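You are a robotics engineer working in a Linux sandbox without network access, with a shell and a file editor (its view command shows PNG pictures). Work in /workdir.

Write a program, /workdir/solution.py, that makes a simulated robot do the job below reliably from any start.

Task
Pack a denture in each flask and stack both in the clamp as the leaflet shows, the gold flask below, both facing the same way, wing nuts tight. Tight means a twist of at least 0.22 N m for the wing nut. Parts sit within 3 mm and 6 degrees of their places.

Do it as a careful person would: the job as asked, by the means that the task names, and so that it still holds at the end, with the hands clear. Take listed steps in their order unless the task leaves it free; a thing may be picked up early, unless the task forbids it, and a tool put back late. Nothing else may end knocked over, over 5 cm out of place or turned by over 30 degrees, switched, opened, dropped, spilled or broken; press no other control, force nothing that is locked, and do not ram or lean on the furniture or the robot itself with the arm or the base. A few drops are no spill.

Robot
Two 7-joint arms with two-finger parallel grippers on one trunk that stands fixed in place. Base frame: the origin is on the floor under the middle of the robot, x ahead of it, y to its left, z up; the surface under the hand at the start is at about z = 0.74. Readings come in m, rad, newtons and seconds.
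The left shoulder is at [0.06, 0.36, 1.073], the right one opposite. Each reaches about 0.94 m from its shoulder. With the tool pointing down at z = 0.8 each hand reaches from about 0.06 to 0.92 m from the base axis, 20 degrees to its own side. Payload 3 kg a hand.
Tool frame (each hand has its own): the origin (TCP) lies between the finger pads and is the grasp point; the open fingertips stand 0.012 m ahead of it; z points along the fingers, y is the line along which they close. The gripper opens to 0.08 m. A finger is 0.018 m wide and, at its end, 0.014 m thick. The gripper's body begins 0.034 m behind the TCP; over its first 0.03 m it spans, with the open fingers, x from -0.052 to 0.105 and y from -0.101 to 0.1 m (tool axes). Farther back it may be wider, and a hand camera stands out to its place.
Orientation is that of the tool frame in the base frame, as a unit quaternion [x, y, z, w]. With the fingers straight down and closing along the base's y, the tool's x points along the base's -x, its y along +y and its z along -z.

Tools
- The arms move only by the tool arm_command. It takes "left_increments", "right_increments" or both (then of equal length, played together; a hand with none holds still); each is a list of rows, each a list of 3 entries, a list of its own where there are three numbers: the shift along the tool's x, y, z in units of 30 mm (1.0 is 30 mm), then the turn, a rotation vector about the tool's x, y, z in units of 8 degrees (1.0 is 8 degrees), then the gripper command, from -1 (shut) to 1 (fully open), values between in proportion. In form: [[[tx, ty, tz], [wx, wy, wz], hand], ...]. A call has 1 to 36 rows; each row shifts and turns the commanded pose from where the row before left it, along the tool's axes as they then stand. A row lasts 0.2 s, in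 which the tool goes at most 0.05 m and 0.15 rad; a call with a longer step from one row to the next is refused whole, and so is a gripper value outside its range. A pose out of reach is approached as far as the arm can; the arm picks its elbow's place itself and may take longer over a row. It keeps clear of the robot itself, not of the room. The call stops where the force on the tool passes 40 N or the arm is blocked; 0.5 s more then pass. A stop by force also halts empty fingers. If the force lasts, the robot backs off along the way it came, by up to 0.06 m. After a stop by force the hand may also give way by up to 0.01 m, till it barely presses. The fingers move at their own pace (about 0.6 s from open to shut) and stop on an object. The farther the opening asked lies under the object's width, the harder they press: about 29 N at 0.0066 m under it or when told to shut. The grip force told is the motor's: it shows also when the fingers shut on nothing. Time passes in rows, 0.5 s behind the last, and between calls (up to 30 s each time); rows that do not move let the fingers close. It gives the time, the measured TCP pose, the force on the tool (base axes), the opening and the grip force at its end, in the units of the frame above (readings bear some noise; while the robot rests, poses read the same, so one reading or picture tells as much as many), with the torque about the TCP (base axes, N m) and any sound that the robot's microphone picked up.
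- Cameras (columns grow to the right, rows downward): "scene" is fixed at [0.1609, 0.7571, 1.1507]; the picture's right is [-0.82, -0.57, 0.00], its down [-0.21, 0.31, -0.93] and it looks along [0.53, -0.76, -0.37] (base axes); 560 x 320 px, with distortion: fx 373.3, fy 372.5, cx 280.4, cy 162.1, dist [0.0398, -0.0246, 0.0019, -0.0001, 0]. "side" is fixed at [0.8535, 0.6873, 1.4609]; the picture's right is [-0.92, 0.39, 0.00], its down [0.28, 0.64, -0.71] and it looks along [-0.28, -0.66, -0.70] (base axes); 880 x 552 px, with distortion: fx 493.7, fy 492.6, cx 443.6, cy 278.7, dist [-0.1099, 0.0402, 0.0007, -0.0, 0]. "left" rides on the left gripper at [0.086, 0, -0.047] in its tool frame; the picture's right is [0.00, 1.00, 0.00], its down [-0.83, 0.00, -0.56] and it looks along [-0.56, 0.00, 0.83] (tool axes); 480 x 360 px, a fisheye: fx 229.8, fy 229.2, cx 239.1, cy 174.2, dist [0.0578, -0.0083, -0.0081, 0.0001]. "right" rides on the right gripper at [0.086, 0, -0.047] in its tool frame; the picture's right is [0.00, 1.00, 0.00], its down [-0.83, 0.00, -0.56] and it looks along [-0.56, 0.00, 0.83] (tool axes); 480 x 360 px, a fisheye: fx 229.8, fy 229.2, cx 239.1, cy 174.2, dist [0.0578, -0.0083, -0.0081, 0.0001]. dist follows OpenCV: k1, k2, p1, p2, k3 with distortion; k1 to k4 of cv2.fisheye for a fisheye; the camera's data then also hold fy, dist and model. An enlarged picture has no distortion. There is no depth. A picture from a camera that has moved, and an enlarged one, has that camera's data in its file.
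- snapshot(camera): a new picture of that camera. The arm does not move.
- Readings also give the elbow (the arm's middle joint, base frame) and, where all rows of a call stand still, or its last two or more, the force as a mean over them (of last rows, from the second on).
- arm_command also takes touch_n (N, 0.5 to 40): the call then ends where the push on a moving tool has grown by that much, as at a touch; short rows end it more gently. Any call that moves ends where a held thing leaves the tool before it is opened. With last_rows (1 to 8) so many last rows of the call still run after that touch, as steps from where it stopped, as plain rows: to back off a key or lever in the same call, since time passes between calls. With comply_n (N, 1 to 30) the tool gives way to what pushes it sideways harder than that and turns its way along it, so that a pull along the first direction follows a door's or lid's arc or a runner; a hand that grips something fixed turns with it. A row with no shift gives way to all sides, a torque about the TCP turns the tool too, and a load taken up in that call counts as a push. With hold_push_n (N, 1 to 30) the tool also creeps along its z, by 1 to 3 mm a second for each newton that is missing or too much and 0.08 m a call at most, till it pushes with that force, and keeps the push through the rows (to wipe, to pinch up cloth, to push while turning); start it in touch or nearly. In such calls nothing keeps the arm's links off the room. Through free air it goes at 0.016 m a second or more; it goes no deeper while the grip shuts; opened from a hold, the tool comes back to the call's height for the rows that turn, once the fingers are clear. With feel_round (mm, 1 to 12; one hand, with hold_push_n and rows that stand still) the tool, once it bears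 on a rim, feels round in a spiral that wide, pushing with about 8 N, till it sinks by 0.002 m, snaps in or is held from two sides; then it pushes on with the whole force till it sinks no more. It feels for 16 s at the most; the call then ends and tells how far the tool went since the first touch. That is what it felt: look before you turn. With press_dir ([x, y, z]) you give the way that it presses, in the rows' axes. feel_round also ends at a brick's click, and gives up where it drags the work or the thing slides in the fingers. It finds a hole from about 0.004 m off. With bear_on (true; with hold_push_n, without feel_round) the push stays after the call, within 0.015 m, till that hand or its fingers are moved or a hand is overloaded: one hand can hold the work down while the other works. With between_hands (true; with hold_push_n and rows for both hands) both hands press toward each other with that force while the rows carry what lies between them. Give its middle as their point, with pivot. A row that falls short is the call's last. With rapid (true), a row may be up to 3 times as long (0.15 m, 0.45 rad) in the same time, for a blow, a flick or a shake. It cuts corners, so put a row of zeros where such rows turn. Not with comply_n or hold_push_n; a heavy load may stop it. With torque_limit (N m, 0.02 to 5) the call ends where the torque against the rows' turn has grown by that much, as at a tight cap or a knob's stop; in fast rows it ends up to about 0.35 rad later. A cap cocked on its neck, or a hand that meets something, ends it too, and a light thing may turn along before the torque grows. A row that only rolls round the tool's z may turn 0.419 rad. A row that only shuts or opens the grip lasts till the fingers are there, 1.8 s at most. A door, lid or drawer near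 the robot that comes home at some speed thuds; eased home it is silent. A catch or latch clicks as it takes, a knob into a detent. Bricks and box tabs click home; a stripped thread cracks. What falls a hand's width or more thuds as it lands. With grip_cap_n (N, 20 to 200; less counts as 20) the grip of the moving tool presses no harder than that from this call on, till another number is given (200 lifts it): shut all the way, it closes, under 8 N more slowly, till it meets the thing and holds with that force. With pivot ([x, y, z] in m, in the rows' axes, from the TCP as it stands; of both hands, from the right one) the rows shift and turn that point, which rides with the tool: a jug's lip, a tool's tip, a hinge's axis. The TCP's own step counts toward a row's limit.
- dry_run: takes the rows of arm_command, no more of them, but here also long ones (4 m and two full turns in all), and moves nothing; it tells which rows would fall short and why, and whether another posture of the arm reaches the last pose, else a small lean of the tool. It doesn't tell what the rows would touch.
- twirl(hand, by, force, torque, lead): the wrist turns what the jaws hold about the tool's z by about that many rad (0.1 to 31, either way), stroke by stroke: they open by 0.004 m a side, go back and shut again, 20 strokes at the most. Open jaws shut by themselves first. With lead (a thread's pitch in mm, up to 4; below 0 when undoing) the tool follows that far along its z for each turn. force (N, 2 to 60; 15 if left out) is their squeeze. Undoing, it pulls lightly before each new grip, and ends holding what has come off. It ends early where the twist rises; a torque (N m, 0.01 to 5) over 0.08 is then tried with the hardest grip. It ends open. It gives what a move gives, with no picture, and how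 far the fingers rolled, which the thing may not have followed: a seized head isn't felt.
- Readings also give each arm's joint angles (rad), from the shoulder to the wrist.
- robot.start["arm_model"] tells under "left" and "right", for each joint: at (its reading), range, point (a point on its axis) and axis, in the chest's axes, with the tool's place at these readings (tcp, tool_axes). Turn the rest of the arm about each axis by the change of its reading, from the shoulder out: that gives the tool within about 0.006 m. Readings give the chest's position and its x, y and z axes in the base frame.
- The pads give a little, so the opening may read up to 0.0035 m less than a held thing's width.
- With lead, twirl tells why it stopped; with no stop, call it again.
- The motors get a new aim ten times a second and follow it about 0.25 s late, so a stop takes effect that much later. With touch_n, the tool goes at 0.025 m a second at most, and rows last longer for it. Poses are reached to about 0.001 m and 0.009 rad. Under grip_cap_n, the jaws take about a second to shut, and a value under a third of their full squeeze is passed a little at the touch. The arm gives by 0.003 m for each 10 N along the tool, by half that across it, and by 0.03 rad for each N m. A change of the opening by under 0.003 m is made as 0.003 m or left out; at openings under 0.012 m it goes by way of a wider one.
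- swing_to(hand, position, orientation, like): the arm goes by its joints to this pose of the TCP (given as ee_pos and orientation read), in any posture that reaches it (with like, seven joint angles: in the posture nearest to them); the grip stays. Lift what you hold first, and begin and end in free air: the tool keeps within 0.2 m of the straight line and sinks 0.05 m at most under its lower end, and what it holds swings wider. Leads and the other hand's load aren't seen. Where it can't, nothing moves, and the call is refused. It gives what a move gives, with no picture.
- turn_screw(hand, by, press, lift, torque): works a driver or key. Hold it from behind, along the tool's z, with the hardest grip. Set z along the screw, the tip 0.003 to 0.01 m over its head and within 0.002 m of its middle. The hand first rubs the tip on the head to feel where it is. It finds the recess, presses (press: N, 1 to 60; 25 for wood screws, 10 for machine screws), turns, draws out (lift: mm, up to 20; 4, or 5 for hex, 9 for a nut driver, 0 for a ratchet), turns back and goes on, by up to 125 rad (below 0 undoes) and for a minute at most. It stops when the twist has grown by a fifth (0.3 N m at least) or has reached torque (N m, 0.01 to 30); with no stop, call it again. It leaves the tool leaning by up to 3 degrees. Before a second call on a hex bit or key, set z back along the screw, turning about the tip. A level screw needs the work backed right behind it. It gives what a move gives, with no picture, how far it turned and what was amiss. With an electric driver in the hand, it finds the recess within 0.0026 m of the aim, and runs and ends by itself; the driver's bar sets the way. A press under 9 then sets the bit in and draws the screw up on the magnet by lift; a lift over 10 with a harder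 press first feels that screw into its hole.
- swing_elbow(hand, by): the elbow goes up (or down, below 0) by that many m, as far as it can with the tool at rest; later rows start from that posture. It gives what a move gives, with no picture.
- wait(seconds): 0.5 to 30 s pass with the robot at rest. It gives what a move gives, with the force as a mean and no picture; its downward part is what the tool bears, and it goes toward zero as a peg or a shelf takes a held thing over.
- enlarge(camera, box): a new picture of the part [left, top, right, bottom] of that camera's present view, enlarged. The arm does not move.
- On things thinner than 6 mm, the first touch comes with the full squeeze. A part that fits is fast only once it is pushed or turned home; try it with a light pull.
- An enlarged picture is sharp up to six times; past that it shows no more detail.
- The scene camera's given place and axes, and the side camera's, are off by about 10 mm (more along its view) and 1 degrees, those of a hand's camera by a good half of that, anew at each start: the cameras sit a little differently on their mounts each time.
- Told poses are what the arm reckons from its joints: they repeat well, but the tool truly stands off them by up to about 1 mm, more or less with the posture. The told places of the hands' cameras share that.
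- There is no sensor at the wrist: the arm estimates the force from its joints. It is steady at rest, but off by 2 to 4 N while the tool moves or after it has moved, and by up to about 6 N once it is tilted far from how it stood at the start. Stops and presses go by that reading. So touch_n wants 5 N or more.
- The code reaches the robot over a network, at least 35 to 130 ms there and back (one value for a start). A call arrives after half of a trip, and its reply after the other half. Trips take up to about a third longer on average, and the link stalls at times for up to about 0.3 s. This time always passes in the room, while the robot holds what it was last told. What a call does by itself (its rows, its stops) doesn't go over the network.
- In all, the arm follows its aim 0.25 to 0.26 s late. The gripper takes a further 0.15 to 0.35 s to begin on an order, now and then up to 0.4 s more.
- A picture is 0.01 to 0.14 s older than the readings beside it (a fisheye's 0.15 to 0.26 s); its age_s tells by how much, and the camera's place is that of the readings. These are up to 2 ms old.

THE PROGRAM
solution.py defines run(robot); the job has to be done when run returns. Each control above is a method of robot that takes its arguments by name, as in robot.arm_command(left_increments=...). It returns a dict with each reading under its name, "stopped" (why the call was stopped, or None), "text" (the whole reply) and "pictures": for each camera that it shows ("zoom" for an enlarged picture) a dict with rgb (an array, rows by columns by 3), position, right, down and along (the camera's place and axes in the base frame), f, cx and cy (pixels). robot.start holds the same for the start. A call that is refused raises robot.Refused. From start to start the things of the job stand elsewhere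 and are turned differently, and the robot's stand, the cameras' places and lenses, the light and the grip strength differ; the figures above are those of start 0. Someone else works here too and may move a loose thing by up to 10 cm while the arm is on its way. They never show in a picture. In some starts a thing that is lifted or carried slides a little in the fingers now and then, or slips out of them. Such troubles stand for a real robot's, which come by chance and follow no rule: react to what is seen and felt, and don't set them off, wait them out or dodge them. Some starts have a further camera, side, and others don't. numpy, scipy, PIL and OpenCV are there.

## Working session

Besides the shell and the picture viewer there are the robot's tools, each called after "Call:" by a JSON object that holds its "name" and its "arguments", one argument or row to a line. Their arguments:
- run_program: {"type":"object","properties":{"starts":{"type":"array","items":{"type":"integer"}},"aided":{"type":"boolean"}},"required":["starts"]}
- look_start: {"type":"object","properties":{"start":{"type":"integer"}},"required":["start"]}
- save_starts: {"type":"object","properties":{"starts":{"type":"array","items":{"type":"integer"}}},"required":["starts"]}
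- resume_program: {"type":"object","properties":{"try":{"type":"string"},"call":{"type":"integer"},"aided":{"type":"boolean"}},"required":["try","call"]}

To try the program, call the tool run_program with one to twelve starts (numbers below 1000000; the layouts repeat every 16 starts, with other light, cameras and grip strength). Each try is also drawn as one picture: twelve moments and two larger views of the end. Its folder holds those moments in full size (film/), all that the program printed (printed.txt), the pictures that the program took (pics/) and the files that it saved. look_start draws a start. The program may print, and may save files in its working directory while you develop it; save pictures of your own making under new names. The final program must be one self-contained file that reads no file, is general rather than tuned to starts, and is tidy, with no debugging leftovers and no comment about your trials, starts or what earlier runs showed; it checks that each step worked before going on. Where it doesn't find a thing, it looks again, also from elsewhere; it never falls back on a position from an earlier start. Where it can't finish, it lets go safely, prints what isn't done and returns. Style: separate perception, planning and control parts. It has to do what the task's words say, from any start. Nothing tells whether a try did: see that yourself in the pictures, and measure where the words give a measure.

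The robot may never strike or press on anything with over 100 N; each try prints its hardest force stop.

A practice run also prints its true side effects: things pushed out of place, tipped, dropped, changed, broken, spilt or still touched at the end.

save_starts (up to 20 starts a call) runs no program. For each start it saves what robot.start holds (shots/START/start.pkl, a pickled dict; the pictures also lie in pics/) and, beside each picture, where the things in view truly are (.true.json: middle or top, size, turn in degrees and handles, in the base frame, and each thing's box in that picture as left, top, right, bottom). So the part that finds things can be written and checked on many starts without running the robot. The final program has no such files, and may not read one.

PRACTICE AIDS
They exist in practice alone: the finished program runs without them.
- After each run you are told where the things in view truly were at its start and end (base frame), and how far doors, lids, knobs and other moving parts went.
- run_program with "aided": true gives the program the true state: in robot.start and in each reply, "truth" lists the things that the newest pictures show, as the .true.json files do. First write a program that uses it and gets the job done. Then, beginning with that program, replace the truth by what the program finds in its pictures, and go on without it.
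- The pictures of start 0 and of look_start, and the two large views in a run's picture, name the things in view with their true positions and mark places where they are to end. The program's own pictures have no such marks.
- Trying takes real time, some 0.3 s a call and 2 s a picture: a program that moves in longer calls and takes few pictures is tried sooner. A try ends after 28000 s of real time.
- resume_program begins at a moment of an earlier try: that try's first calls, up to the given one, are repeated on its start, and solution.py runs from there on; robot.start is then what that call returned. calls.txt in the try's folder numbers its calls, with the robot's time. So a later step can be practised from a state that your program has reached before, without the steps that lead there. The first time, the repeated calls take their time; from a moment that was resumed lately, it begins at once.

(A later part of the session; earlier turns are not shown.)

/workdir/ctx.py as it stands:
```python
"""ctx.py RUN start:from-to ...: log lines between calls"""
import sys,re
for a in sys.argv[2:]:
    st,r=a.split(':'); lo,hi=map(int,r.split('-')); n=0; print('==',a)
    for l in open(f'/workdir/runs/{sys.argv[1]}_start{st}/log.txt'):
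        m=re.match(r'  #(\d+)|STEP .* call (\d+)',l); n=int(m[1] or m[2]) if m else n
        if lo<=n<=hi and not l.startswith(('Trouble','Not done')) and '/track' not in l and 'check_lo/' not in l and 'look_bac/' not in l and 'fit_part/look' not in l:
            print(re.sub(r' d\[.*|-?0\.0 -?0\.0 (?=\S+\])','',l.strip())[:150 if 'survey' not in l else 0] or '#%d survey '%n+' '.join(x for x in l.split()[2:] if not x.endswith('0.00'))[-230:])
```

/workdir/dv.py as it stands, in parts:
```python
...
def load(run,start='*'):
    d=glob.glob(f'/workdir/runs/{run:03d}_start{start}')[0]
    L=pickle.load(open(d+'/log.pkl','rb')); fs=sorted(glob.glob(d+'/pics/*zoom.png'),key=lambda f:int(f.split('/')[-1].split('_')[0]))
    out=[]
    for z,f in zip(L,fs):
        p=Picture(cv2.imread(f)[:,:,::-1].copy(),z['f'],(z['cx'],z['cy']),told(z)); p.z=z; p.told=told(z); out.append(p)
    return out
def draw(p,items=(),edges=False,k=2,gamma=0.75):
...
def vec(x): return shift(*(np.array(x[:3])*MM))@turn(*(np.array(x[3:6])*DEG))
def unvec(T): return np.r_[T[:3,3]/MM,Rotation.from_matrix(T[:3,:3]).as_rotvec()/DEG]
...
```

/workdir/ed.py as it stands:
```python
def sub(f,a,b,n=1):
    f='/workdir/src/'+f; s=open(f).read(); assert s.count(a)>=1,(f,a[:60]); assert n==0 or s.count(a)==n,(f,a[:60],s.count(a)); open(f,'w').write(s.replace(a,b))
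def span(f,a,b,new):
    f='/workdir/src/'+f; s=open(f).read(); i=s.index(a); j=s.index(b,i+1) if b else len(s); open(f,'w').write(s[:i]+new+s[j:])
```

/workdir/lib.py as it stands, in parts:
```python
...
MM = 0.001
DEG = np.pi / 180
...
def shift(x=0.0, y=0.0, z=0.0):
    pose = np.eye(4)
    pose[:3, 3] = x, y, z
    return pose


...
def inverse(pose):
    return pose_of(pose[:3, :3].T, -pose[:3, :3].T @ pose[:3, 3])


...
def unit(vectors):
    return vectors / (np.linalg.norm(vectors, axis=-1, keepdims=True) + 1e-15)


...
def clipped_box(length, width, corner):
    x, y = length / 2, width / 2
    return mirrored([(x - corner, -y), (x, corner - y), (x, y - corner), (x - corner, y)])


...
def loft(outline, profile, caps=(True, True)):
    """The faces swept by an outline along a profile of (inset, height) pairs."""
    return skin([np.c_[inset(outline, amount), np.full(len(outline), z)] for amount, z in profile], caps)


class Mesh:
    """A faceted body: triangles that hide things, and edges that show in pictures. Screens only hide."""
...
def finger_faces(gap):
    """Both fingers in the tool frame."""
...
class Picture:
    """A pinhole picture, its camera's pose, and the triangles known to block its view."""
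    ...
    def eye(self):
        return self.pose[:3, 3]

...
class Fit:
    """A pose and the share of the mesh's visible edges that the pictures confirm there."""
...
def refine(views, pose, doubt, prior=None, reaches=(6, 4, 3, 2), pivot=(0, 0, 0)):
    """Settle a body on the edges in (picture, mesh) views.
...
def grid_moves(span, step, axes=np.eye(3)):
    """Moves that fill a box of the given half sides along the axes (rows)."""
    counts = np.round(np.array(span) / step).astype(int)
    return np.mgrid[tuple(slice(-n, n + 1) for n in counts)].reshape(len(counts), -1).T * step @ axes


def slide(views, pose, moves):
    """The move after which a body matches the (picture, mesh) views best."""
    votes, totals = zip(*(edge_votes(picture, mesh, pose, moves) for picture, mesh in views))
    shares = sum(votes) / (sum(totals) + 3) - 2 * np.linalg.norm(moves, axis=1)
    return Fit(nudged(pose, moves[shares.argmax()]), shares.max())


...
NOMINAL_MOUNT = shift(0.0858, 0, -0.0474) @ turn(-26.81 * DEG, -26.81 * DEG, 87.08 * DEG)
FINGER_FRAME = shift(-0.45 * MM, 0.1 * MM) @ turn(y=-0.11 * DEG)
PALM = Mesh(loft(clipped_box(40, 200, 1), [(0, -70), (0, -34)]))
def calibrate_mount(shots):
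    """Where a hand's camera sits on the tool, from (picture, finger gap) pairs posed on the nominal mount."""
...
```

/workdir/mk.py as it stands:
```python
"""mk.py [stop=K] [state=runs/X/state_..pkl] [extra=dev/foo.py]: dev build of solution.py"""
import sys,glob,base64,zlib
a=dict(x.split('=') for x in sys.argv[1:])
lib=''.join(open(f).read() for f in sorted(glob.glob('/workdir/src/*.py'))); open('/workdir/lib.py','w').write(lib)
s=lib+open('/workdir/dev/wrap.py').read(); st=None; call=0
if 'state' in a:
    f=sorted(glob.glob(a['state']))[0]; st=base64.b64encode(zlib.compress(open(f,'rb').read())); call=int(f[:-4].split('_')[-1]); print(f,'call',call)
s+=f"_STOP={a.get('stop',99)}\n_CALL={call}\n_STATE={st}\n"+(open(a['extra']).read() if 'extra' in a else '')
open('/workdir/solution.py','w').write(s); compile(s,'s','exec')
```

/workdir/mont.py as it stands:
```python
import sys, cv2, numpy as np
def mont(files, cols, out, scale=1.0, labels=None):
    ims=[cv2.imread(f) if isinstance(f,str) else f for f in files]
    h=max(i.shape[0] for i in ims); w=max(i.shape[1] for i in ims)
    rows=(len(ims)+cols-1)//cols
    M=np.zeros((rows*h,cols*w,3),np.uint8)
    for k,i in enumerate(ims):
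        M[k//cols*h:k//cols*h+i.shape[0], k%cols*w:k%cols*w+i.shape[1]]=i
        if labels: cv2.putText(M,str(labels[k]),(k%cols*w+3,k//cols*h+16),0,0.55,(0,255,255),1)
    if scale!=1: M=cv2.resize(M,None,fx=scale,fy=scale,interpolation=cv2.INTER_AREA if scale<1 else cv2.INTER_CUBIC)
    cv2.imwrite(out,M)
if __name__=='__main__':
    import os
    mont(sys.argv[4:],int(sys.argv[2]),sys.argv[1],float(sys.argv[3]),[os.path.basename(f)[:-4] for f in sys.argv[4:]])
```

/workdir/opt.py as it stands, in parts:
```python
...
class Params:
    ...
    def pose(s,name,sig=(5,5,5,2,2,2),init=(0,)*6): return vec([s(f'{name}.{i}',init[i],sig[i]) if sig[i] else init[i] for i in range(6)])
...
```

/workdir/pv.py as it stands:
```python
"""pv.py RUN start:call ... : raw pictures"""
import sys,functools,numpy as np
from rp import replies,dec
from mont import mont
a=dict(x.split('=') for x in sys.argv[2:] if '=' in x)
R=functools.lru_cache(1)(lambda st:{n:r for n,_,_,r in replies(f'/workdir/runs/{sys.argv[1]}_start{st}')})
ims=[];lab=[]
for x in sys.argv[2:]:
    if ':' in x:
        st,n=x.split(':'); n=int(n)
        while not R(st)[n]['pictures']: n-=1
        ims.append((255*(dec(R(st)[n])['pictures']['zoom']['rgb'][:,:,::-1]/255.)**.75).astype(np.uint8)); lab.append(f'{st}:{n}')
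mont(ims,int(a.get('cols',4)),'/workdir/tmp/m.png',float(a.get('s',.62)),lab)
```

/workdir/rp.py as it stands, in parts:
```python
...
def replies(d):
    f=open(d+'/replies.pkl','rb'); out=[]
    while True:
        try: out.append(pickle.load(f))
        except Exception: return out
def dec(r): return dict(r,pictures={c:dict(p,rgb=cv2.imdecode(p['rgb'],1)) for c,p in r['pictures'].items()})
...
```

```bash
cd /workdir; python ctx.py 028 42:585-606 43:712-732 43:800-900 45:98-110 47:312-326 47:470-492 47:720-732 47:1070-1090 | cut -c1-150; grep -h "read_survey" runs/028_start37/log.txt runs/028_start43/log.txt runs/028_start42/log.txt | tr ' ' '\n' | grep -E "^#|washer|nut|spring" | tr '\n' ' ' | sed 's/#/\n#/g' | cut -c1-420
```

```text
== 42:585-606
#586 open_to 0.0 gap 17.0 N 41 F[-1.  0. -2.] [684.4 -39.0 762.4|-12.2 17.8 55.6]
#589 => check_lo 0.87* 0.87 [-5.3 0.1 21.2|21.6 -0.0 59.9]
#589 => check_lo 0.87* 0.87 [-5.3 0.1 21.2|21.6 -0.0 59.9]
#595 => track 0.80 0.89* [602.2 22.6 945.6|147.6]
#597 => check_lo 0.87* 0.87 [-5.3 0.1 21.2|21.6 -0.0 60.0]
#597 => check_lo 0.87* 0.87 [-5.3 0.1 21.2|21.6 -0.0 60.0]
#599 lower 0.5 F[ 0.6 -2.   7.1]
#600 open_to 24.0 gap 24.1 N 0 F[ 2. -0. -1.] [605.0 22.7 924.0|-20.9 -5.6 -14.9]
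#604 => look_bac 0.95* 0.95 0.95 [601.7 21.9 902.3|75.0]
STEP 14 spring call 604 t=784 cpu=103
#604 MISHAP no spring in sight
== 43:712-732
#715 => look_bac 0.81* 0.74 0.77 [582.0 44.6 937.4|0.0]
STEP 18 wing nut call 715 t=1018 cpu=152
#721 inspect/fit_anyh NUT 0.23 [671.9 444.2 743.3|107.6]
#721 inspect/fit_anyh NUT 0.32 [667.4 446.2 764.9|6.2 1.3 132.3]
#725 inspect/fit_anyh NUT 0.20 [670.6 492.4 743.0|29.1]
#725 inspect/fit_anyh NUT 0.29 [667.3 488.4 763.9|9.0 3.4 -1.6]
#729 inspect/fit_anyh NUT 0.26 [867.3 28.8 748.2|76.0]
#729 inspect/fit_anyh NUT 0.34 [876.6 34.8 746.0|19.8 -11.5 61.5]
#729 MISHAP no wing nut in sight
== 43:800-900
#803 survey r(521,47)0.96 spring(584,44)0.93 spring(459,51)0.96 washer(584,45)0.66 washer(459,50)0.71 nut(582,44)0.82 board(786,64)0.84 nut(667,446)0.
STEP 18 wing nut call 803 t=1100 cpu=172
#808 inspect/fit_anyh NUT 0.23 [671.6 450.1 741.8|27.1]
#808 inspect/fit_anyh NUT 0.36 [667.6 446.2 764.3|7.6 2.2 -86.6]
#812 inspect/fit_anyh NUT 0.21 [672.5 494.3 733.4|24.8]
#812 inspect/fit_anyh NUT 0.32 [667.6 488.2 763.6|9.8 3.2 174.2]
#812 MISHAP no wing nut in sight
#885 survey )0.66 washer(459,51)0.71 nut(582,44)0.82 board(786,64)0.85 nut(817,96)0.58 board(893,11)0.49 board(900,66)0.49 board(899,175)0.48 board(90
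STEP 18 wing nut call 885 t=1187 cpu=190
#890 inspect/fit_anyh NUT 0.85 [817.0 96.3 748.6|69.2]
pick wing nut [817.0 96.3 748.6|69.2] left lean 10 cost 4.8 ((0, 0, 16.5), 0) -> [2.9 0.0 22.3|-9.9 0.0 90.0]
#892 => track 0.85* 0.85 [816.2 96.9 750.9|69.4]
#894 => track 0.81* 0.81 [815.4 97.1 750.3|69.7]
#897 open_to 0.0 gap 34.8 N 36 F[-0.  2.  2.] [814.2 96.8 771.3|9.2 -3.2 20.3]
#900 => check_lo 0.72* 0.71 [1.9 0.3 20.6|-9.7 -0.1 88.2]
#900 => check_lo 0.72* 0.71 [1.9 0.3 20.6|-9.7 -0.1 88.2]
== 45:98-110
#100 => track 0.74* 0.74 [536.7 200.7 740.7|-99.3]
#102 => track 0.70* 0.69 [536.6 200.4 740.6|0.0 -0.1 -99.2]
#105 open_to 0.0 gap 7.3 N 37 F[-1.  5.  2.] [498.3 206.7 765.9|0.4 -0.3 99.0]
#106 STOP stopped in row 4 (left hand): the force on the tool passed its limit at 40 N (the readings are from after the
#106 MISHAP the left arm was stopped: stopped in row 4 (left hand): the force on the tool passed its limit at 40 N (the readings are from after the st
#108 => check_lo 0.17* 0.18 [-0.0 38.1 27.2|-0.2 0.4 0.4]
#109 => check_lo 0.17 0.18 0.32 0.69* [0.2 37.2 39.3|-0.7 3.1 0.1]
== 47:312-326
#315 => track 0.66* 0.51 [649.0 22.8 767.8|-95.6]
#317 => check_lo 0.64* 0.66 [1.6 -4.7 12.5|-1.5 -1.0 39.1]
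#317 => check_lo 0.64* 0.66 [1.6 -4.7 12.5|-1.5 -1.0 39.1]
#322 MISHAP something is in the way of the right hand
#324 => check_lo 0.64* 0.62 [1.6 -4.8 12.6|-1.5 -1.0 39.1]
#324 => check_lo 0.64* 0.62 [1.6 -4.8 12.6|-1.5 -1.0 39.1]
== 47:470-492
#472 lower -0.3 F[0.1 0.8 0.6]
#473 open_to 14.0 gap 14.1 N 0 F[-1.  1.  2.] [608.9 25.8 820.9|1.3 -0.2 96.3]
#477 => look_bac 0.86* 0.86 0.75 [648.1 21.9 780.1|-96.1]
STEP 5 flask lid call 477 t=657 cpu=140
pick flask lid [760.1 311.4 740.0|-95.6] left lean 0 cost 9.0 ((0, 0, 15.5), 90) -> [0.0 0.0 24.5|0.0]
#481 => track 0.91* 0.91 [759.7 309.6 739.1|-95.8]
#483 => track 0.84* 0.84 [759.6 310.0 739.1|-95.9]
#484 MISHAP the left arm can't reach its goal
#485 MISHAP the left arm can't reach its goal
#490 inspect/fit_anyh LID 0.88 [760.5 310.8 737.9|-95.8]
== 47:720-732
#723 => track 0.85* 0.86 [805.2 -299.6 740.9|0.1]
#725 => track 0.95* 0.95 [804.9 -299.8 740.7|0.1]
#728 open_to 0.0 gap 0.0 N 28 F[0. 0. 1.] [804.9 -300.4 756.1|0.1 -0.2 -90.2]
#728 MISHAP the fingers missed the knock-out disc
#729 open_to 8.0 gap 8.1 N 0 F[-0.  1.  1.] [804.9 -300.4 756.1|0.1 -0.2 -90.2]
== 47:1070-1090
#1076 => track 0.82 0.90* [642.3 -38.8 946.2|83.0]
#1078 => check_lo 0.95* 0.96 [-6.3 0.1 16.5|40.4 -0.2 165.0]
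#1078 => check_lo 0.95* 0.96 [-6.3 0.1 16.5|40.4 -0.2 165.0]
#1080 lower 1.0 F[-0.6 -2.2  6.5]
#1081 open_to 24.0 gap 23.7 N 0 F[ 0. -2.  2.] [647.2 -43.9 919.0|-28.4 28.3 44.8]
#1085 => look_bac 0.93* 0.93 0.95 [642.3 -38.2 903.1|120.0]
STEP 14 spring call 1085 t=1530 cpu=320
#1085 MISHAP no spring in sight

#96 spring(751,130)0.95 spring(573,-206)0.92 nut(616,-218)0.76 nut(687,47)0.73 washer(664,-169)0.87 washer(831,-301)0.74 spring(666,473)0.65 spring(714,515)0.51 nut(664,347)0.45 nut(665,388)0.42 nut(717,344)0.39 nut(711,328)0.36 nut(861,-58)0.35 washer(667,431)0.54 washer(714,432)0.65 washer(730,396)0.38 washer(905,97)0.49 washer(860,45)0.47 
#772 spring(595,-97)0.94 spring(594,28)0.94 washer(595,-97)0.65 nut(616,-218)0.66 nut(687,47)0.58 washer(644,-277)0.66 washer(730,393)0.50 nut(719,339)0.43 nut(664,390)0.43 nut(665,348)0.38 nut(719,349)0.38 nut(857,-58)0.40 washer(916,-164)0.63 washer(861,123)0.53 washer(731,348)0.49 washer(714,431)0.60 washer(922,85)0.39 washer(666,429)0.54 washer(713,382)0.47 
#96 spring(560,140)0.92 spring(814,-60)0.83 nut(799,-124)0.76 nut(667,445)0.42 washer(785,216)0.81 washer(753,-37)0.75 nut(667,489)0.38 nut(871,36)0.35 washer(921,-64)0.39 washer(719,495)0.36 
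#803 spring(584,44)0.93 spring(459,51)0.96 washer(584,45)0.66 washer(459,50)0.71 nut(582,44)0.82 nut(667,446)0.42 nut(666,487)0.37 
#885 spring(584,44)0.93 spring(459,51)0.96 washer(583,45)0.66 washer(459,51)0.71 nut(582,44)0.82 nut(817,96)0.58 nut(667,445)0.40 nut(667,488)0.37 nut(815,-2)0.36 nut(719,434)0.36 nut(864,31)0.40 
#132 spring(739,359)0.88 spring(682,-36)0.88 nut(693,132)0.70 nut(686,36)0.63 washer(799,290)0.84 washer(864,-270)0.78 nut(715,447)0.38 nut(714,488)0.37 nut(905,43)0.42 washer(825,208)0.48 washer(294,-295)0.46 washer(975,209)0.41 washer(765,493)0.39 washer(916,228)0.49 
#679 spring(601,22)0.92 spring(739,359)0.82 nut(693,131)0.75 nut(686,36)0.68 washer(799,291)0.81 washer(863,-270)0.73 nut(719,496)0.41 nut(715,490)0.38 nut(784,483)0.37 nut(716,448)0.37 washer(780,507)0.52 washer(461,78)0.51 washer(972,208)0.49 washer(467,81)0.49 
```

```bash
cd /workdir; python pv.py 028 42:6 42:7 42:10 42:11 42:28 42:44 42:47 37:668 37:684 37:688 33:640 41:254 s=.5
```

```text
Traceback (most recent call last):
  File "/workdir/pv.py", line 12, in <module>
    ims.append((255*(dec(R(st)[n])['pictures']['zoom']['rgb'][:,:,::-1]/255.)**.75).astype(np.uint8)); lab.append(f'{st}:{n}')
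                     ~~~~~~~~~~~~~~~~~~~~~~~~~^^^^^^^^
KeyError: 'zoom'
```

View /workdir/tmp/m.png

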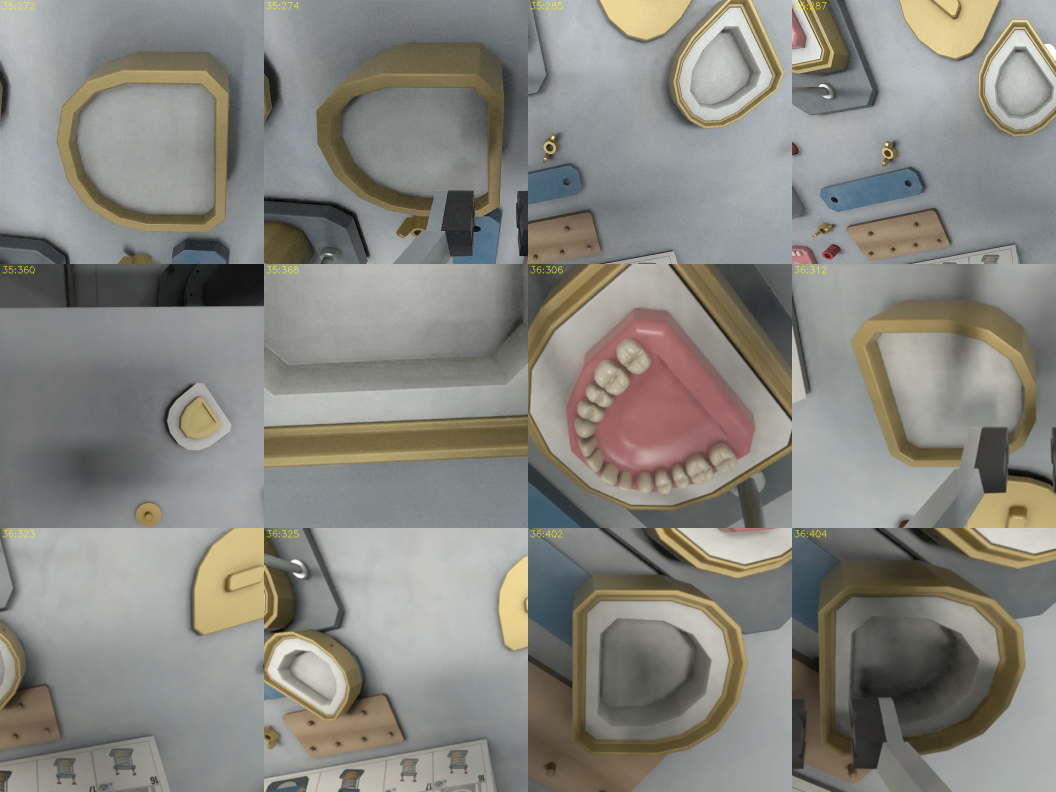

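```bash
cd /workdir
python ctx.py 028 42:570-584 | cut -c1-120; grep -n "STEP 13" -A6 runs/028_start47/log.txt | cut -c1-120; python - <<'EOF'
from rp import replies
import numpy as np,glob
np.set_printoptions(suppress=True,linewidth=170)
def show(st,ns):
    for k,name,kw,r in replies(f'/workdir/runs/028_start{st}'):
        if k in ns or '40 N' in (r.get('stopped') or ''):
            s='left' if 'left_increments' in kw or kw.get('hand',kw.get('camera'))=='left' else 'right'
            print(st,k,name[:5],s,len(kw.get(s+'_increments',[])),np.round(np.array(r[s+'_ee_pos'])*1000,1),r[s+'_force'],r[s+'_ft_torque'],np.round(r[s+'_joint angles'],2),(r.get('stopped') or '')[11:70])
show(44,[168]);show(37,[]);show(42,[]);show(47,[318,319,320,321,322,482,484,485,486]);show(40,[115,116,117,118])
EOF
python pv.py 028 42:7 42:8 42:11 42:12 42:20 42:29 42:38 42:47 37:668 37:684 37:688 33:640 47:481 47:483 47:490 42:576 s=.5
```

```text
== 42:570-584
#572 inspect/fit_anyh SPRING 0.56 [740.0 360.2 744.8|-2.4]
#572 inspect/fit_anyh SPRING 0.62 [744.0 363.3 749.0|-16.8 -8.7 1.2]
#578 inspect/fit_anyh SPRING 0.93 [682.3 -35.5 737.7|-3.6]
pick spring [682.2 -35.5 740.0|-3.6] right lean 22 cost 2.7 ((0, 0, 15), 30) -> [-5.6 0.0 21.2|21.5 0.0 60.0]
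#581 => track 0.95* 0.94 [682.1 -37.0 740.8|-1.6]
#583 => track 0.92* 0.92 [682.2 -36.6 741.1|4.4]
486:STEP 13 spring call 1047 t=1469 cpu=312
487-  #1052 inspect/fit_anyh SPRING 0.05 [786.4 -138.6 741.0|-0.0 -0.0 0.1] d[ 4.  -2.1  1. ]
488-  #1052 inspect/fit_anyh SPRING 0.10 [792.2 -140.3 737.6|-17.2 8.1 0.7] d[ 17.5   4.  -13.4]
489-  #1056 inspect/fit_anyh SPRING 0.97 [855.5 -50.5 750.3|0.0 -0.0 2.4] d[ 0.9  0.4 -0.5]
490-  pick spring [855.5 -50.5 750.4|0.0 -0.0 2.4] right lean 45 cost 8.4 ((0, 0, 15), 105) -> [-7.1 0.0 17.1|40.5 0.0 1
491-  #1060 grasp/track SPRING 0.96 [854.3 -50.3 750.9|-0.0 -0.0 -1.4] d[-1.2  0.2  0.5]
492-  #1060 => track 0.96* 0.96 [854.3 -50.3 751.2|-0.0 -0.0 -1.4]
44 168 arm_c left 7 [456.1 369.  772.8] [-1.9, -2.0, -1.2] [0.03, -0.2, 0.08] [-0.02  0.31  0.    2.7   0.    0.13 -1.09] 
44 169 arm_c left 1 [456.2 369.  772.8] [0.2, -2.4, -0.4] [0.13, 0.06, -0.04] [-0.02  0.31  0.    2.7   0.    0.14 -1.09] row 1 (left hand): the force on the tool passed its limit a
44 396 arm_c right 7 [ 467.5 -221.5  772.2] [-0.4, 0.7, -0.5] [-0.21, -0.01, -0.05] [ 0.33  0.36 -0.    2.59 -0.    0.19 -2.17] row 7 (right hand): the force on the tool passed its limit 
37 166 arm_c left 7 [419.6 232.9 772.3] [0.5, 0.6, -1.6] [0.0, 0.07, -0.15] [ 0.32  0.29  0.01  2.74 -0.02  0.11 -0.15] row 7 (left hand): the force on the tool passed its limit a
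42 398 arm_c right 7 [ 411.  -170.3  773. ] [1.9, -0.7, -3.1] [0.05, 0.08, 0.11] [ 0.56  0.32 -0.05  2.73  0.04  0.   -3.01] row 7 (right hand): the force on the tool passed its limit 
47 318 arm_c right 1 [651.4  17.8 812.3] [0.6, -2.2, 1.4] [0.15, 0.03, 0.1] [ 0.52  0.82  0.05  1.52 -0.03  0.83 -3.35] 
47 319 arm_c right 1 [651.9  18.  811.7] [-2.9, -4.9, 5.4] [0.23, 0.16, 0.24] [ 0.52  0.82  0.05  1.52 -0.03  0.84 -3.36] 
47 320 arm_c right 1 [651.6  17.8 811. ] [-4.4, -8.2, 9.5] [0.36, 0.34, 0.4] [ 0.52  0.82  0.05  1.52 -0.03  0.83 -3.35] 
47 321 arm_c right 1 [652.1  17.3 811.2] [-3.2, -8.8, 10.1] [0.41, 0.41, 0.33] [ 0.52  0.82  0.05  1.53 -0.04  0.82 -3.35] 
47 322 arm_c right 1 [651.8  17.5 810.7] [-4.2, -12.2, 13.1] [0.53, 0.47, 0.48] [ 0.52  0.82  0.05  1.52 -0.03  0.83 -3.35] 
47 482 arm_c left 7 [760.7 310.2 799.1] [-0.9, -0.1, 6.6] [0.65, -0.04, 0.02] [ 0.06  0.83  0.02  1.55 -0.04  0.76 -1.57] 
47 484 arm_c left 1 [762.8 310.9 796.3] [0.4, 2.8, 20.4] [1.47, -0.1, -0.02] [ 0.08  0.84 -0.    1.54 -0.06  0.75 -1.55] 
47 485 arm_c left 5 [761.7 319.7 986.8] [0.1, -1.9, -0.6] [0.22, 0.09, -0.17] [ 0.01  0.56  0.06  1.49 -0.02  1.1  -1.61] 
47 486 arm_c left 1 [762.4 319.5 999.2] [-1.5, 0.6, -1.1] [-0.09, -0.14, 0.01] [ 0.01  0.55  0.06  1.47 -0.02  1.13 -1.61] Traceback (most recent call last):
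  File "<stdin>", line 9, in <module>
  File "<stdin>", line 8, in show
KeyError: 'left_ee_pos'
```

View /workdir/tmp/m.png

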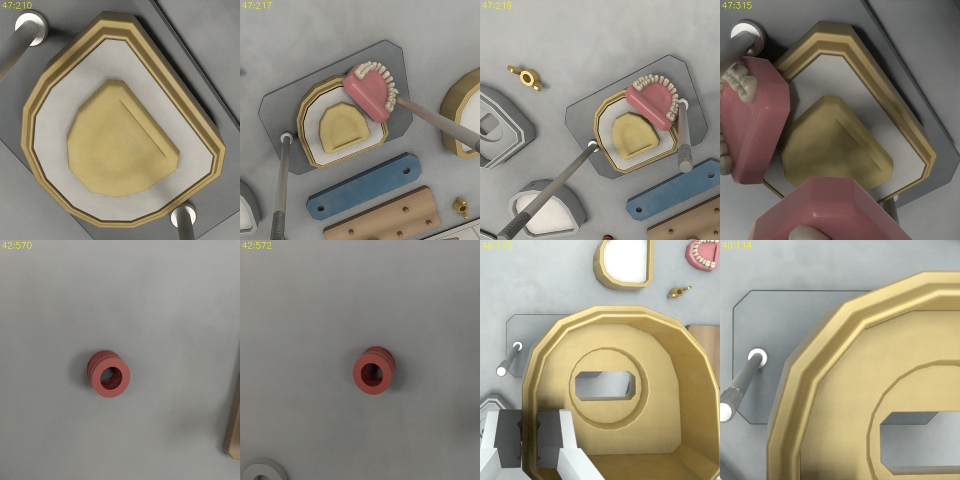

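```bash
cd /workdir; cat src/22_camera.py; cat dv.py | head -60; python ctx.py 028 47:205-232 47:290-345 | cut -c1-130; python pv.py 028 47:211 47:217 47:219 47:315 42:570 42:572 40:116 40:114 s=.5
```

```text
NOMINAL_MOUNT = shift(0.0858, 0, -0.0474) @ turn(-26.81 * DEG, -26.81 * DEG, 87.08 * DEG)
FINGER_FRAME = shift(-0.45 * MM, 0.1 * MM) @ turn(y=-0.11 * DEG)
PALM = Mesh(loft(clipped_box(40, 200, 1), [(0, -70), (0, -34)]))


def calibrate_mount(shots):
    """Where a hand's camera sits on the tool, from (picture, finger gap) pairs posed on the nominal mount."""
    views = []
    for picture, gap in shots:
        soft_pads = [face + (0, side * (gap / MM / 2 + 0.6), 0) for side in (-1, 1)
                     for face in loft(clipped_box(19, 3.2, 0.1), [(0, -7), (0, 11)])]
        views.append((picture, Mesh(finger_faces(gap), np.concatenate([Mesh(soft_pads).triangles, PALM.triangles]))))
    along = unit(NOMINAL_MOUNT[:3, 3])
    moves = grid_moves([18 * MM] * 2, 0.25 * MM, np.array([np.cross(along, (0, 1, 0)), (0, 1, 0)]))
    rough = [max((slide([view], shift(*along * depth * MM), moves) for depth in range(-26, 27, 2)),
                 key=lambda fit: fit.score) for view in views]
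    doubt = [6 * MM] * 3 + [0.7 * DEG] * 3
    best = max((refine(views, fit.pose, doubt, np.eye(4), (20, 12, 8, 5, 3, 2)) for fit in rough),
               key=lambda fit: fit.score)
    return Fit(FINGER_FRAME @ inverse(best.pose) @ NOMINAL_MOUNT, best.score)


from lib import *
import pickle,glob,json,time
from mont import mont
np.set_printoptions(precision=3,suppress=True,linewidth=200)
def told(z): return pose_of(Rotation.from_matrix(np.stack([z['right'],z['down'],z['along']],1)).as_matrix(),z['position'])
def load(run,start='*'):
    d=glob.glob(f'/workdir/runs/{run:03d}_start{start}')[0]
    L=pickle.load(open(d+'/log.pkl','rb')); fs=sorted(glob.glob(d+'/pics/*zoom.png'),key=lambda f:int(f.split('/')[-1].split('_')[0]))
    out=[]
    for z,f in zip(L,fs):
        p=Picture(cv2.imread(f)[:,:,::-1].copy(),z['f'],(z['cx'],z['cy']),told(z)); p.z=z; p.told=told(z); out.append(p)
    return out
def draw(p,items=(),edges=False,k=2,gamma=0.75):
    im=cv2.resize((255*(p.rgb[:,:,::-1]/255.)**gamma).astype(np.uint8),None,fx=k,fy=k,interpolation=cv2.INTER_CUBIC)
    if edges:
        for (x,y),w in zip(p.edges[0],p.edges[2]): im[int((y+.5)*k),int((x+.5)*k)]=(255,int(255*(1-w)),0)
    for mesh,pose in items:
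        pts,_,c=p.visible_edges(mesh,pose)
        for (x,y),cc in zip(p.project(apply(pose,pts)),c):
            X,Y=int((x+.5)*k),int((y+.5)*k); im[Y-(k>1):Y+1,X-(k>1):X+1]=(0,0,255) if cc else (0,200,0)
    return im
def ortho(p,pose,half,res=0.2):
    n=int(2*half/res); g=(np.arange(n)-n/2+.5)*res*MM; X,Y=np.meshgrid(g,-g)
    uv=p.project(apply(pose,np.dstack([X,Y,0*X]))).astype(np.float32)
    im=cv2.remap(p.rgb[:,:,::-1].copy(),uv[...,0],uv[...,1],cv2.INTER_CUBIC)
    im=(255*(im/255.)**0.75).astype(np.uint8)
    for a in range(-int(half//10)*10,int(half)+1,10):
        for b in range(-int(half//10)*10,int(half)+1,10):
            cv2.drawMarker(im,(int(n/2+a/res),int(n/2-b/res)),(0,0,255),cv2.MARKER_CROSS,9 if a==0 and b==0 else 3)
    return im
def vec(x): return shift(*(np.array(x[:3])*MM))@turn(*(np.array(x[3:6])*DEG))
def unvec(T): return np.r_[T[:3,3]/MM,Rotation.from_matrix(T[:3,:3]).as_rotvec()/DEG]
MOUNT0=vec([85.8,0,-47.4,-26.81,-26.81,87.08])
def survey(st):
    C=pickle.load(open('/workdir/tmp/mounts.pkl','rb')); out=[]
    for p in load(8+(st>7),st):
        if p.z['tag']=='survey':
            p.tool=pose_of((p.told@inverse(MOUNT0))[:3,:3],p.z['ee']); p.pose=p.tool@C[st,p.z['side']]; out.append(p)
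    return out
def truth(st):
    T={}
    for f in glob.glob(f'/workdir/shots/{st}/pics/*.true.json'):
        for t in json.load(open(f))['things']: T[t['name'],tuple(t['centre'])]=t
    return list(T.values())
def mosaic(S,x=(0.28,0.96),y=(-0.52,0.56),res=1.0,z=0.745):
    X,Y=np.meshgrid(np.arange(*x,res*MM),np.arange(*y,res*MM),indexing='ij'); P=np.dstack([X,Y,0*X+z])
    best=np.full(X.shape,9.); M=np.zeros(X.shape+(3,),np.uint8)
    for p in S:
        uv=p.project(P).astype(np.float32); d=np.hypot(X-p.eye[0],Y-p.eye[1])+9*~p.contains(uv,0)
        im=cv2.remap(p.rgb[:,:,::-1].copy(),uv[...,0],uv[...,1],cv2.INTER_LINEAR); m=d<best; M[m]=im[m]; best[m]=d[m]
    return (255*(M/255.)**0.75).astype(np.uint8)
def calibrated(run,st):
    C=pickle.load(open('/workdir/tmp/mounts.pkl','rb')); L=load(run,st)
    for p in L:
        p.tool=pose_of((p.told@inverse(MOUNT0))[:3,:3],p.z['ee']); p.pose=p.cam=p.tool@C[st,p.z['side']]
        p.blockers=apply(p.tool,np.concatenate([PALM.triangles,Mesh(finger_faces(p.z['gap'])).triangles]))
    return L
def kind_of(name): return next(k for k in KINDS if k.name.split()[-1] in name)
def true_things(st):
    return [Thing(kind_of(t['name']),'',shift(*t['centre'][:2],.74)@turn(z=t['yaw']*DEG)@shift(y=-.001*('denture' in t['name']))) for t in truth(st) if not kind_of(t['name']).small]
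== 47:205-232
#205 => check_lo 0.64* 0.64 [0.9 -4.8 13.9|-0.4 -0.0 39.2]
#205 => check_lo 0.64* 0.64 [0.9 -4.8 13.9|-0.4 -0.0 39.2]
#208 => check_lo 0.71* 0.71 [0.9 -4.8 13.8|-0.4 -0.0 39.2]
#208 => check_lo 0.71* 0.71 [0.9 -4.8 13.8|-0.4 -0.0 39.2]
#209 => track 0.92* 0.92 [648.7 22.4 739.9|83.2]
#212 STOP stopped in row 7 (left hand): the held thing left the tool; the commanded pose is now the measured one
#213 MISHAP the denture slipped out of the fingers
#214 open_to 8.0 gap 8.1 N 0 F[1. 1. 1.] [652.1 19.3 937.0|135.7]
#219 inspect/fit_anyh DENTURE 0.47 [649.7 24.4 807.6|-95.7]
#219 inspect/fit_anyh DENTURE 0.59 [654.2 25.1 799.1|-18.6 -8.5 -93.0]
#223 inspect/fit_anyh DENTURE 0.21 [649.2 23.1 754.8|8.1]
#223 inspect/fit_anyh DENTURE 0.17 [650.7 23.3 754.9|0.0 -12.9 16.0]
== 47:290-345
#296 survey ture(630,81)0.43 bar(817,16)0.57 bar(852,16)0.42 bar(278,221)0.37 spring(633,79)0.41 spring(622,66)0.41 spring(635,66)
STEP 3 denture call 296 t=372 cpu=98
pick denture [816.6 -197.7 740.0|87.2] right lean 0 cost 5.3 ((3.9, 3.2, 5.5), 50.7) -> [1.0 -4.9 13.7|39.3]
#299 => track 0.84* 0.84 [816.7 -197.3 741.1|87.1]
#301 => track 0.89* 0.89 [816.8 -197.3 740.7|87.1]
#304 open_to 0.0 gap 58.5 N 40 F[ 0. -2.  1.] [814.2 -193.4 753.2|-0.1 0.2 -47.9]
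#307 => check_lo 0.68 0.74* [1.5 -4.8 12.3|-1.5 -1.0 39.5]
#307 => check_lo 0.68 0.74* [1.5 -4.8 12.3|-1.5 -1.0 39.5]
#310 => check_lo 0.69* 0.70 [1.4 -4.8 12.4|-1.5 -1.0 39.4]
#310 => check_lo 0.69* 0.70 [1.4 -4.8 12.4|-1.5 -1.0 39.4]
#311 => track 0.79* 0.78 [648.7 22.9 740.4|-0.0 -0.1 83.2]
#315 => track 0.66* 0.51 [649.0 22.8 767.8|-95.6]
#317 => check_lo 0.64* 0.66 [1.6 -4.7 12.5|-1.5 -1.0 39.1]
#317 => check_lo 0.64* 0.66 [1.6 -4.7 12.5|-1.5 -1.0 39.1]
#322 MISHAP something is in the way of the right hand
#324 => check_lo 0.64* 0.62 [1.6 -4.8 12.6|-1.5 -1.0 39.1]
#324 => check_lo 0.64* 0.62 [1.6 -4.8 12.6|-1.5 -1.0 39.1]
#328 lower 2.9 F[ 1.  -2.4  0.3]
#329 open_to 64.9 gap 64.8 N 0 F[ 1. -3. -1.] [390.4 36.6 756.2|-1.9 -1.0 150.3]
#336 inspect/fit_anyh DENTURE 0.93 [392.7 46.0 740.7|-109.6]
```

View /workdir/tmp/m.png

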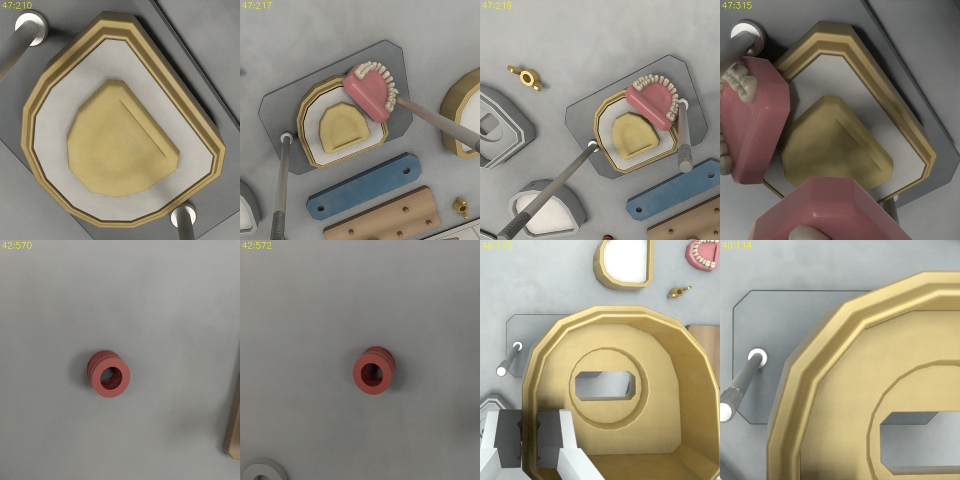

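```bash
cd /workdir; cat > cal2.py <<'EOF'
from dv import *
from rp import dec
import sys
def first(d,n=140):
    f=open(d+'/replies.pkl','rb'); return [pickle.load(f) for _ in range(n)]
D={}
for d in sorted(glob.glob('runs/02[578]_start*')):
    gap={}; 
    for k,name,kw,r in first(d):
        if name=='arm_command':
            s='left' if 'left_increments' in kw else 'right'; gap[s]=r[s+'_finger_gap']; at=r[s+'_ee_pos']
        elif name=='swing_to': at=r[kw['hand']+'_ee_pos']
        elif name=='enlarge' and abs(at[0]-.36)<.003 and abs(abs(at[1])-.22)<.003:
            z=dec(r)['pictures']['zoom']; D.setdefault((d[5:],kw['camera']),[]).append((z['rgb'],z['f'],(z['cx'],z['cy']),gap[kw['camera']]))
pickle.dump(D,open('tmp/cal.pkl','wb'))
for key,L in D.items():
    out=[]
    for i in range(0,len(L),4):
        f=calibrate_mount([(Picture(*x[:3],NOMINAL_MOUNT),x[3]) for x in L[i:i+4]]); out.append('%.2f'%f.score+(str(unvec(inverse(NOMINAL_MOUNT)@f.pose).round(1)) if len(L)>4 else ''))
    print(key[0][-8:],key[1][0],*out,end='\n' if len(L)>4 else '; ',flush=True)
EOF
OMP_NUM_THREADS=1 python cal2.py
```

```text
5_start0 l 0.84; 5_start0 r 0.86; 5_start1 l 0.86; 5_start1 r 0.85; _start10 l 0.86; _start10 r 0.84; _start11 l 0.79; _start11 r 0.87; 5_start2 l 0.82; 5_start2 r 0.81; 5_start3 l 0.87; 5_start3 r 0.87; 5_start4 l 0.85; 5_start4 r 0.87; 5_start5 l 0.87; 5_start5 r 0.86; 5_start6 l 0.81; 5_start6 r 0.87; 5_start7 l 0.84; 5_start7 r 0.87; 5_start8 l 0.83; 5_start8 r 0.82; 5_start9 l 0.88; 5_start9 r 0.85; 7_start1 l 0.85; 7_start1 r 0.85; _start12 l 0.86; _start12 r 0.85; _start13 l 0.86; _start13 r 0.85; _start14 l 0.87; _start14 r 0.87; _start15 l 0.85; _start15 r 0.86; 7_start2 l 0.82; 7_start2 r 0.81; 7_start6 l 0.81; 7_start6 r 0.87; 7_start7 l 0.85; 7_start7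 r 0.87; _start32 l 0.86; _start32 r 0.85; _start33 l 0.84; _start33 r 0.87; _start35 l 0.86; _start35 r 0.87; _start36 l 0.87; _start36 r 0.86; _start37 l 0.80; _start37 r 0.86; _start40 l 0.83; _start40 r 0.81; _start41 l 0.88; _start41 r 0.83; _start42 l 0.26[ 0.3  1.  22.9 -1.6 -4.1  2.4] 0.38[-6.1  0.7 20.  -0.2  1.7 -1.8] 0.25[-5.8  1.9 20.5 -0.1  1.8 -2.4] 0.26[ 0.1  0.9 22.9 -1.6 -4.   2.3] 0.77[-3.9 -1.2 16.7  0.1 -0.3 -0.3]
_start42 r 0.85; _start43 l 0.82; _start43 r 0.82; _start44 l 0.86; _start44 r 0.85; _start45 l 0.87; _start45 r 0.84; _start47 l 0.86; _start47 r 0.86; 
```

```bash
cd /workdir; cat > cal3.py <<'EOF'
from dv import *
import sys
D=pickle.load(open('tmp/cal.pkl','rb'))
L=D['028_start42','left']; ims=[]
for i in range(0,len(L),4):
    shots=[(Picture(*x[:3],NOMINAL_MOUNT),x[3]) for x in L[i:i+4]]
    views=[]
    for picture, gap in shots:
        soft_pads = [face + (0, side * (gap / MM / 2 + 0.6), 0) for side in (-1, 1) for face in loft(clipped_box(19, 3.2, 0.1), [(0, -7), (0, 11)])]
        views.append((picture, Mesh(finger_faces(gap), np.concatenate([Mesh(soft_pads).triangles, PALM.triangles]))))
    fits=[refine(views,inverse(NOMINAL_MOUNT@vec([-3.9,-1.2,z,.1,-.3,-.3])@inverse(NOMINAL_MOUNT))@FINGER_FRAME,[10*MM]*3+[.7*DEG]*3,np.eye(4),(20,12,8,5,3,2)) for z in (14,16.7,19)]
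    f=max(fits,key=lambda f:f.score); print(f.score,unvec(inverse(NOMINAL_MOUNT)@FINGER_FRAME@inverse(f.pose)@NOMINAL_MOUNT),unvec(f.pose))
    along = unit(NOMINAL_MOUNT[:3, 3]); print('  depth',f.pose[:3,3]@along,'across',f.pose[:3,3]@np.cross(along,(0,1,0)))
    if i in (0,16): ims+=[draw(p,[(m,f.pose),(m,np.eye(4))],k=1) for p,m in views]
mont(ims,4,'tmp/m.png',.6,['']*8)
C=pickle.load(open('tmp/mounts.pkl','rb')); A=np.array([unvec(inverse(NOMINAL_MOUNT)@m) for m in C.values()]); print(A.std(0),abs(A).max(0))
EOF
OMP_NUM_THREADS=1 python cal3.py
```

```text
0.7937007472636072 [-3.983 -1.209 16.706  0.181 -0.216 -0.325] [  7.832   4.091 -14.765  -0.362  -0.291   0.147]
  depth 0.013995282402647214 across -0.009136804615343053
0.7818917773625562 [-3.919 -1.24  16.825  0.047 -0.252 -0.308] [  7.953   4.083 -14.7    -0.381  -0.157   0.114]
  depth 0.014069597226373718 across -0.009020814480646669
0.7491588888559434 [-3.94  -1.222 16.714  0.13  -0.252 -0.32 ] [  7.857   4.096 -14.711  -0.388  -0.24    0.123]
  depth 0.01399118329280975 across -0.00907751198218197
0.7919095678041896 [-4.017 -1.208 16.822  0.141 -0.181 -0.326] [  7.92    4.081 -14.803  -0.333  -0.251   0.168]
  depth 0.014090787818360224 across -0.009127535540909466
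0.7702796386023406 [-3.867 -1.199 16.733  0.127 -0.278 -0.298] [  7.89    4.072 -14.71   -0.397  -0.237   0.09 ]
  depth 0.014019939855783087 across -0.009060531948727444
[3.546 2.82  6.393 0.408 0.365 0.376] [10.559  7.03  15.071  1.042  0.957  0.822]
```

View /workdir/tmp/m.png

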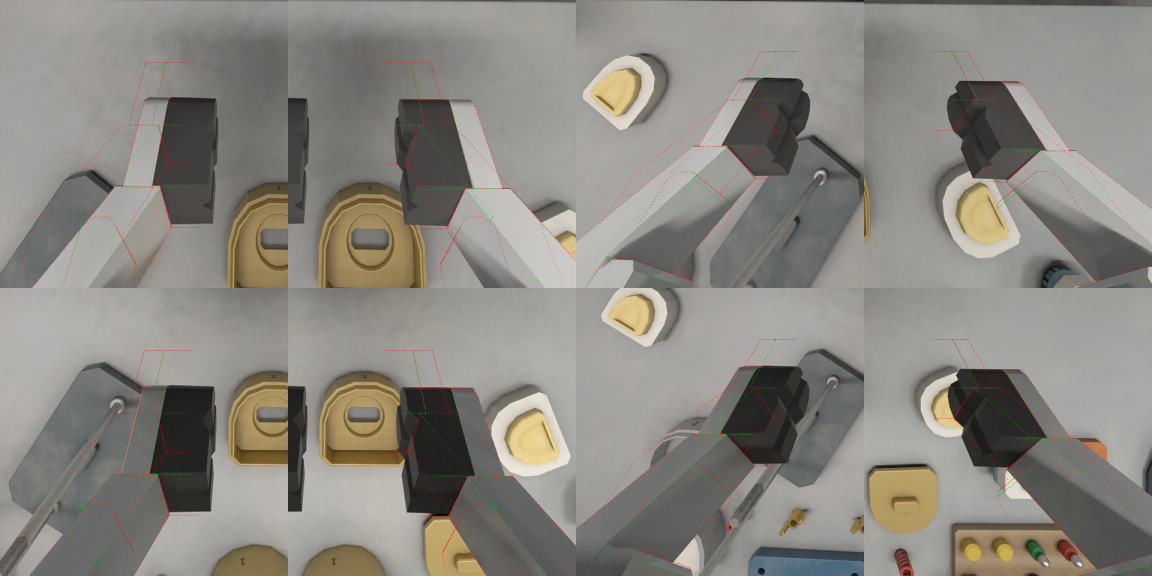

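```bash
cd /workdir; python - <<'EOF'
from ed import *
span('22_camera.py','    along = unit(NOMINAL','    return Fit(FINGER','''    along = unit(NOMINAL_MOUNT[:3, 3])
    across = np.cross(along, (0, 1, 0))
    moves = grid_moves((6 * MM, 14 * MM), 0.25 * MM, np.array([across, (0, 1, 0)]))
    guesses = [shift(*(along * depth + across * aside) * MM) for depth in np.arange(-27, 28, 1.5) for aside in range(-16, 17, 8)]
    doubt = [6 * MM] * 3 + [0.7 * DEG] * 3
    best = Fit(np.eye(4), 0.0)
    for chosen in [views[:2], views[2:]] + [[view] for view in views]:
        rough = sorted((slide(chosen, guess, moves) for guess in guesses), key=lambda fit: -fit.score)
        best = max([best] + [refine(views, fit.pose, doubt, np.eye(4), (20, 12, 8, 5, 3, 2)) for fit in rough[:4]],
                   key=lambda fit: fit.score)
        if best.score > 0.75:
            break
''')
EOF
python mk.py; cat > cal4.py <<'EOF'
from dv import *
import sys
D=pickle.load(open('tmp/cal.pkl','rb')); rng=np.random.default_rng(int(sys.argv[1]))
keys=list(D)[int(sys.argv[1])::4]+[('028_start42','left')]
for key in keys:
    L=D[key][4*int(sys.argv[1])*(len(D[key])>4):][:4]; t=time.time()
    f=calibrate_mount([(Picture(*x[:3],NOMINAL_MOUNT),x[3]) for x in L]); true=inverse(FINGER_FRAME)@f.pose
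    off=rng.normal(size=6)*[6,5,11,.6,.6,.6]
    g=calibrate_mount([(Picture(*x[:3],true@inverse(vec(off))),x[3]) for x in L])
    print('%.2f %.2f %.0fs'%(f.score,g.score,time.time()-t),off.round(1) if g.score<.75 else '',end='; ',flush=True)
EOF
export OMP_NUM_THREADS=1; python cal4.py 0 > tmp/a.txt & python cal4.py 1 > tmp/b.txt; wait; cat tmp/a.txt tmp/b.txt; cat src/26_stereo.py
```

```text
0.84 0.84 3s ; 0.86 0.86 3s ; 0.82 0.82 4s ; 0.85 0.85 3s ; 0.81 0.81 4s ; 0.83 0.83 4s ; 0.85 0.85 3s ; 0.86 0.86 3s ; 0.85 0.85 3s ; 0.81 0.81 4s ; 0.86 0.86 3s ; 0.86 0.86 4s ; 0.80 0.80 4s ; 0.88 0.88 3s ; 0.82 0.82 3s ; 0.87 0.87 3s ; 0.79 0.79 4s ; 0.86 0.86 3s ; 0.84 0.84 4s ; 0.81 0.81 4s ; 0.87 0.87 4s ; 0.87 0.33 11s [-16.3  -9.4  -1.9  -0.3   0.1   0.1]; 0.82 0.82 5s ; 0.85 0.85 3s ; 0.86 0.86 3s ; 0.86 0.86 3s ; 0.87 0.87 3s ; 0.85 0.85 3s ; 0.87 0.87 3s ; 0.86 0.86 3s ; 0.83 0.83 3s ; 0.82 0.82 3s ; 0.84 0.84 3s ; 0.78 0.78 3s ; def stereo_points(main, others):
    """Points on whatever has edges or print, found by laying the pictures on level after level."""
    def grey(picture):
        return cv2.pyrDown(np.sqrt(picture.rgb.mean(2, dtype=np.float32) + 20))

    def mean(image):
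        return cv2.blur(image, (7, 7))

    image, sources = grey(main), [grey(other) for other in others]
    height, width = image.shape
    frame = np.float32([(0, 0), (width, 0), (width, height), (0, height)])
    variance = mean(image * image) - mean(image) ** 2
    depth = main.eye[2] - TABLE_Z
    levels = main.eye[2] - 1 / np.linspace(1 / (depth + 0.01), 1 / (depth - 0.22), 90)
    matches = np.ones((len(levels), height, width), np.float32)
    for match, z in zip(matches, levels):
        for other, source in zip(others, sources):
            warp = cv2.getPerspectiveTransform(np.float32(other.project(main.on_level(2 * frame, z)) / 2), frame)
            laid = cv2.warpPerspective(source, warp, (width, height))
            spread = np.maximum(variance * (mean(laid * laid) - mean(laid) ** 2), 1e-6)
            alike = (mean(image * laid) - mean(image) * mean(laid)) / np.sqrt(spread)
            np.minimum(match, alike * (cv2.erode(laid, np.ones((9, 9))) > 0), out=match)
    best = matches.argmax(0)
    rival = np.where(abs(np.arange(len(levels))[:, None, None] - best) > 5, matches, 0).max(0)
    on_edge = np.hypot(cv2.Sobel(image, -1, 1, 0), cv2.Sobel(image, -1, 0, 1)) > 1.5
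    sure = (matches.max(0) > np.maximum(0.86, rival + 0.08)) & (variance > 0.04) & (matches[0] != 0)
    index = cv2.filterSpeckles(np.where(sure, best, -9).astype(np.int16), -9, 60, 2)[0]
    rows, columns = np.nonzero((index >= 0) & on_edge)
    return main.on_level(2.0 * np.c_[columns, rows], levels[index[rows, columns], None])
```

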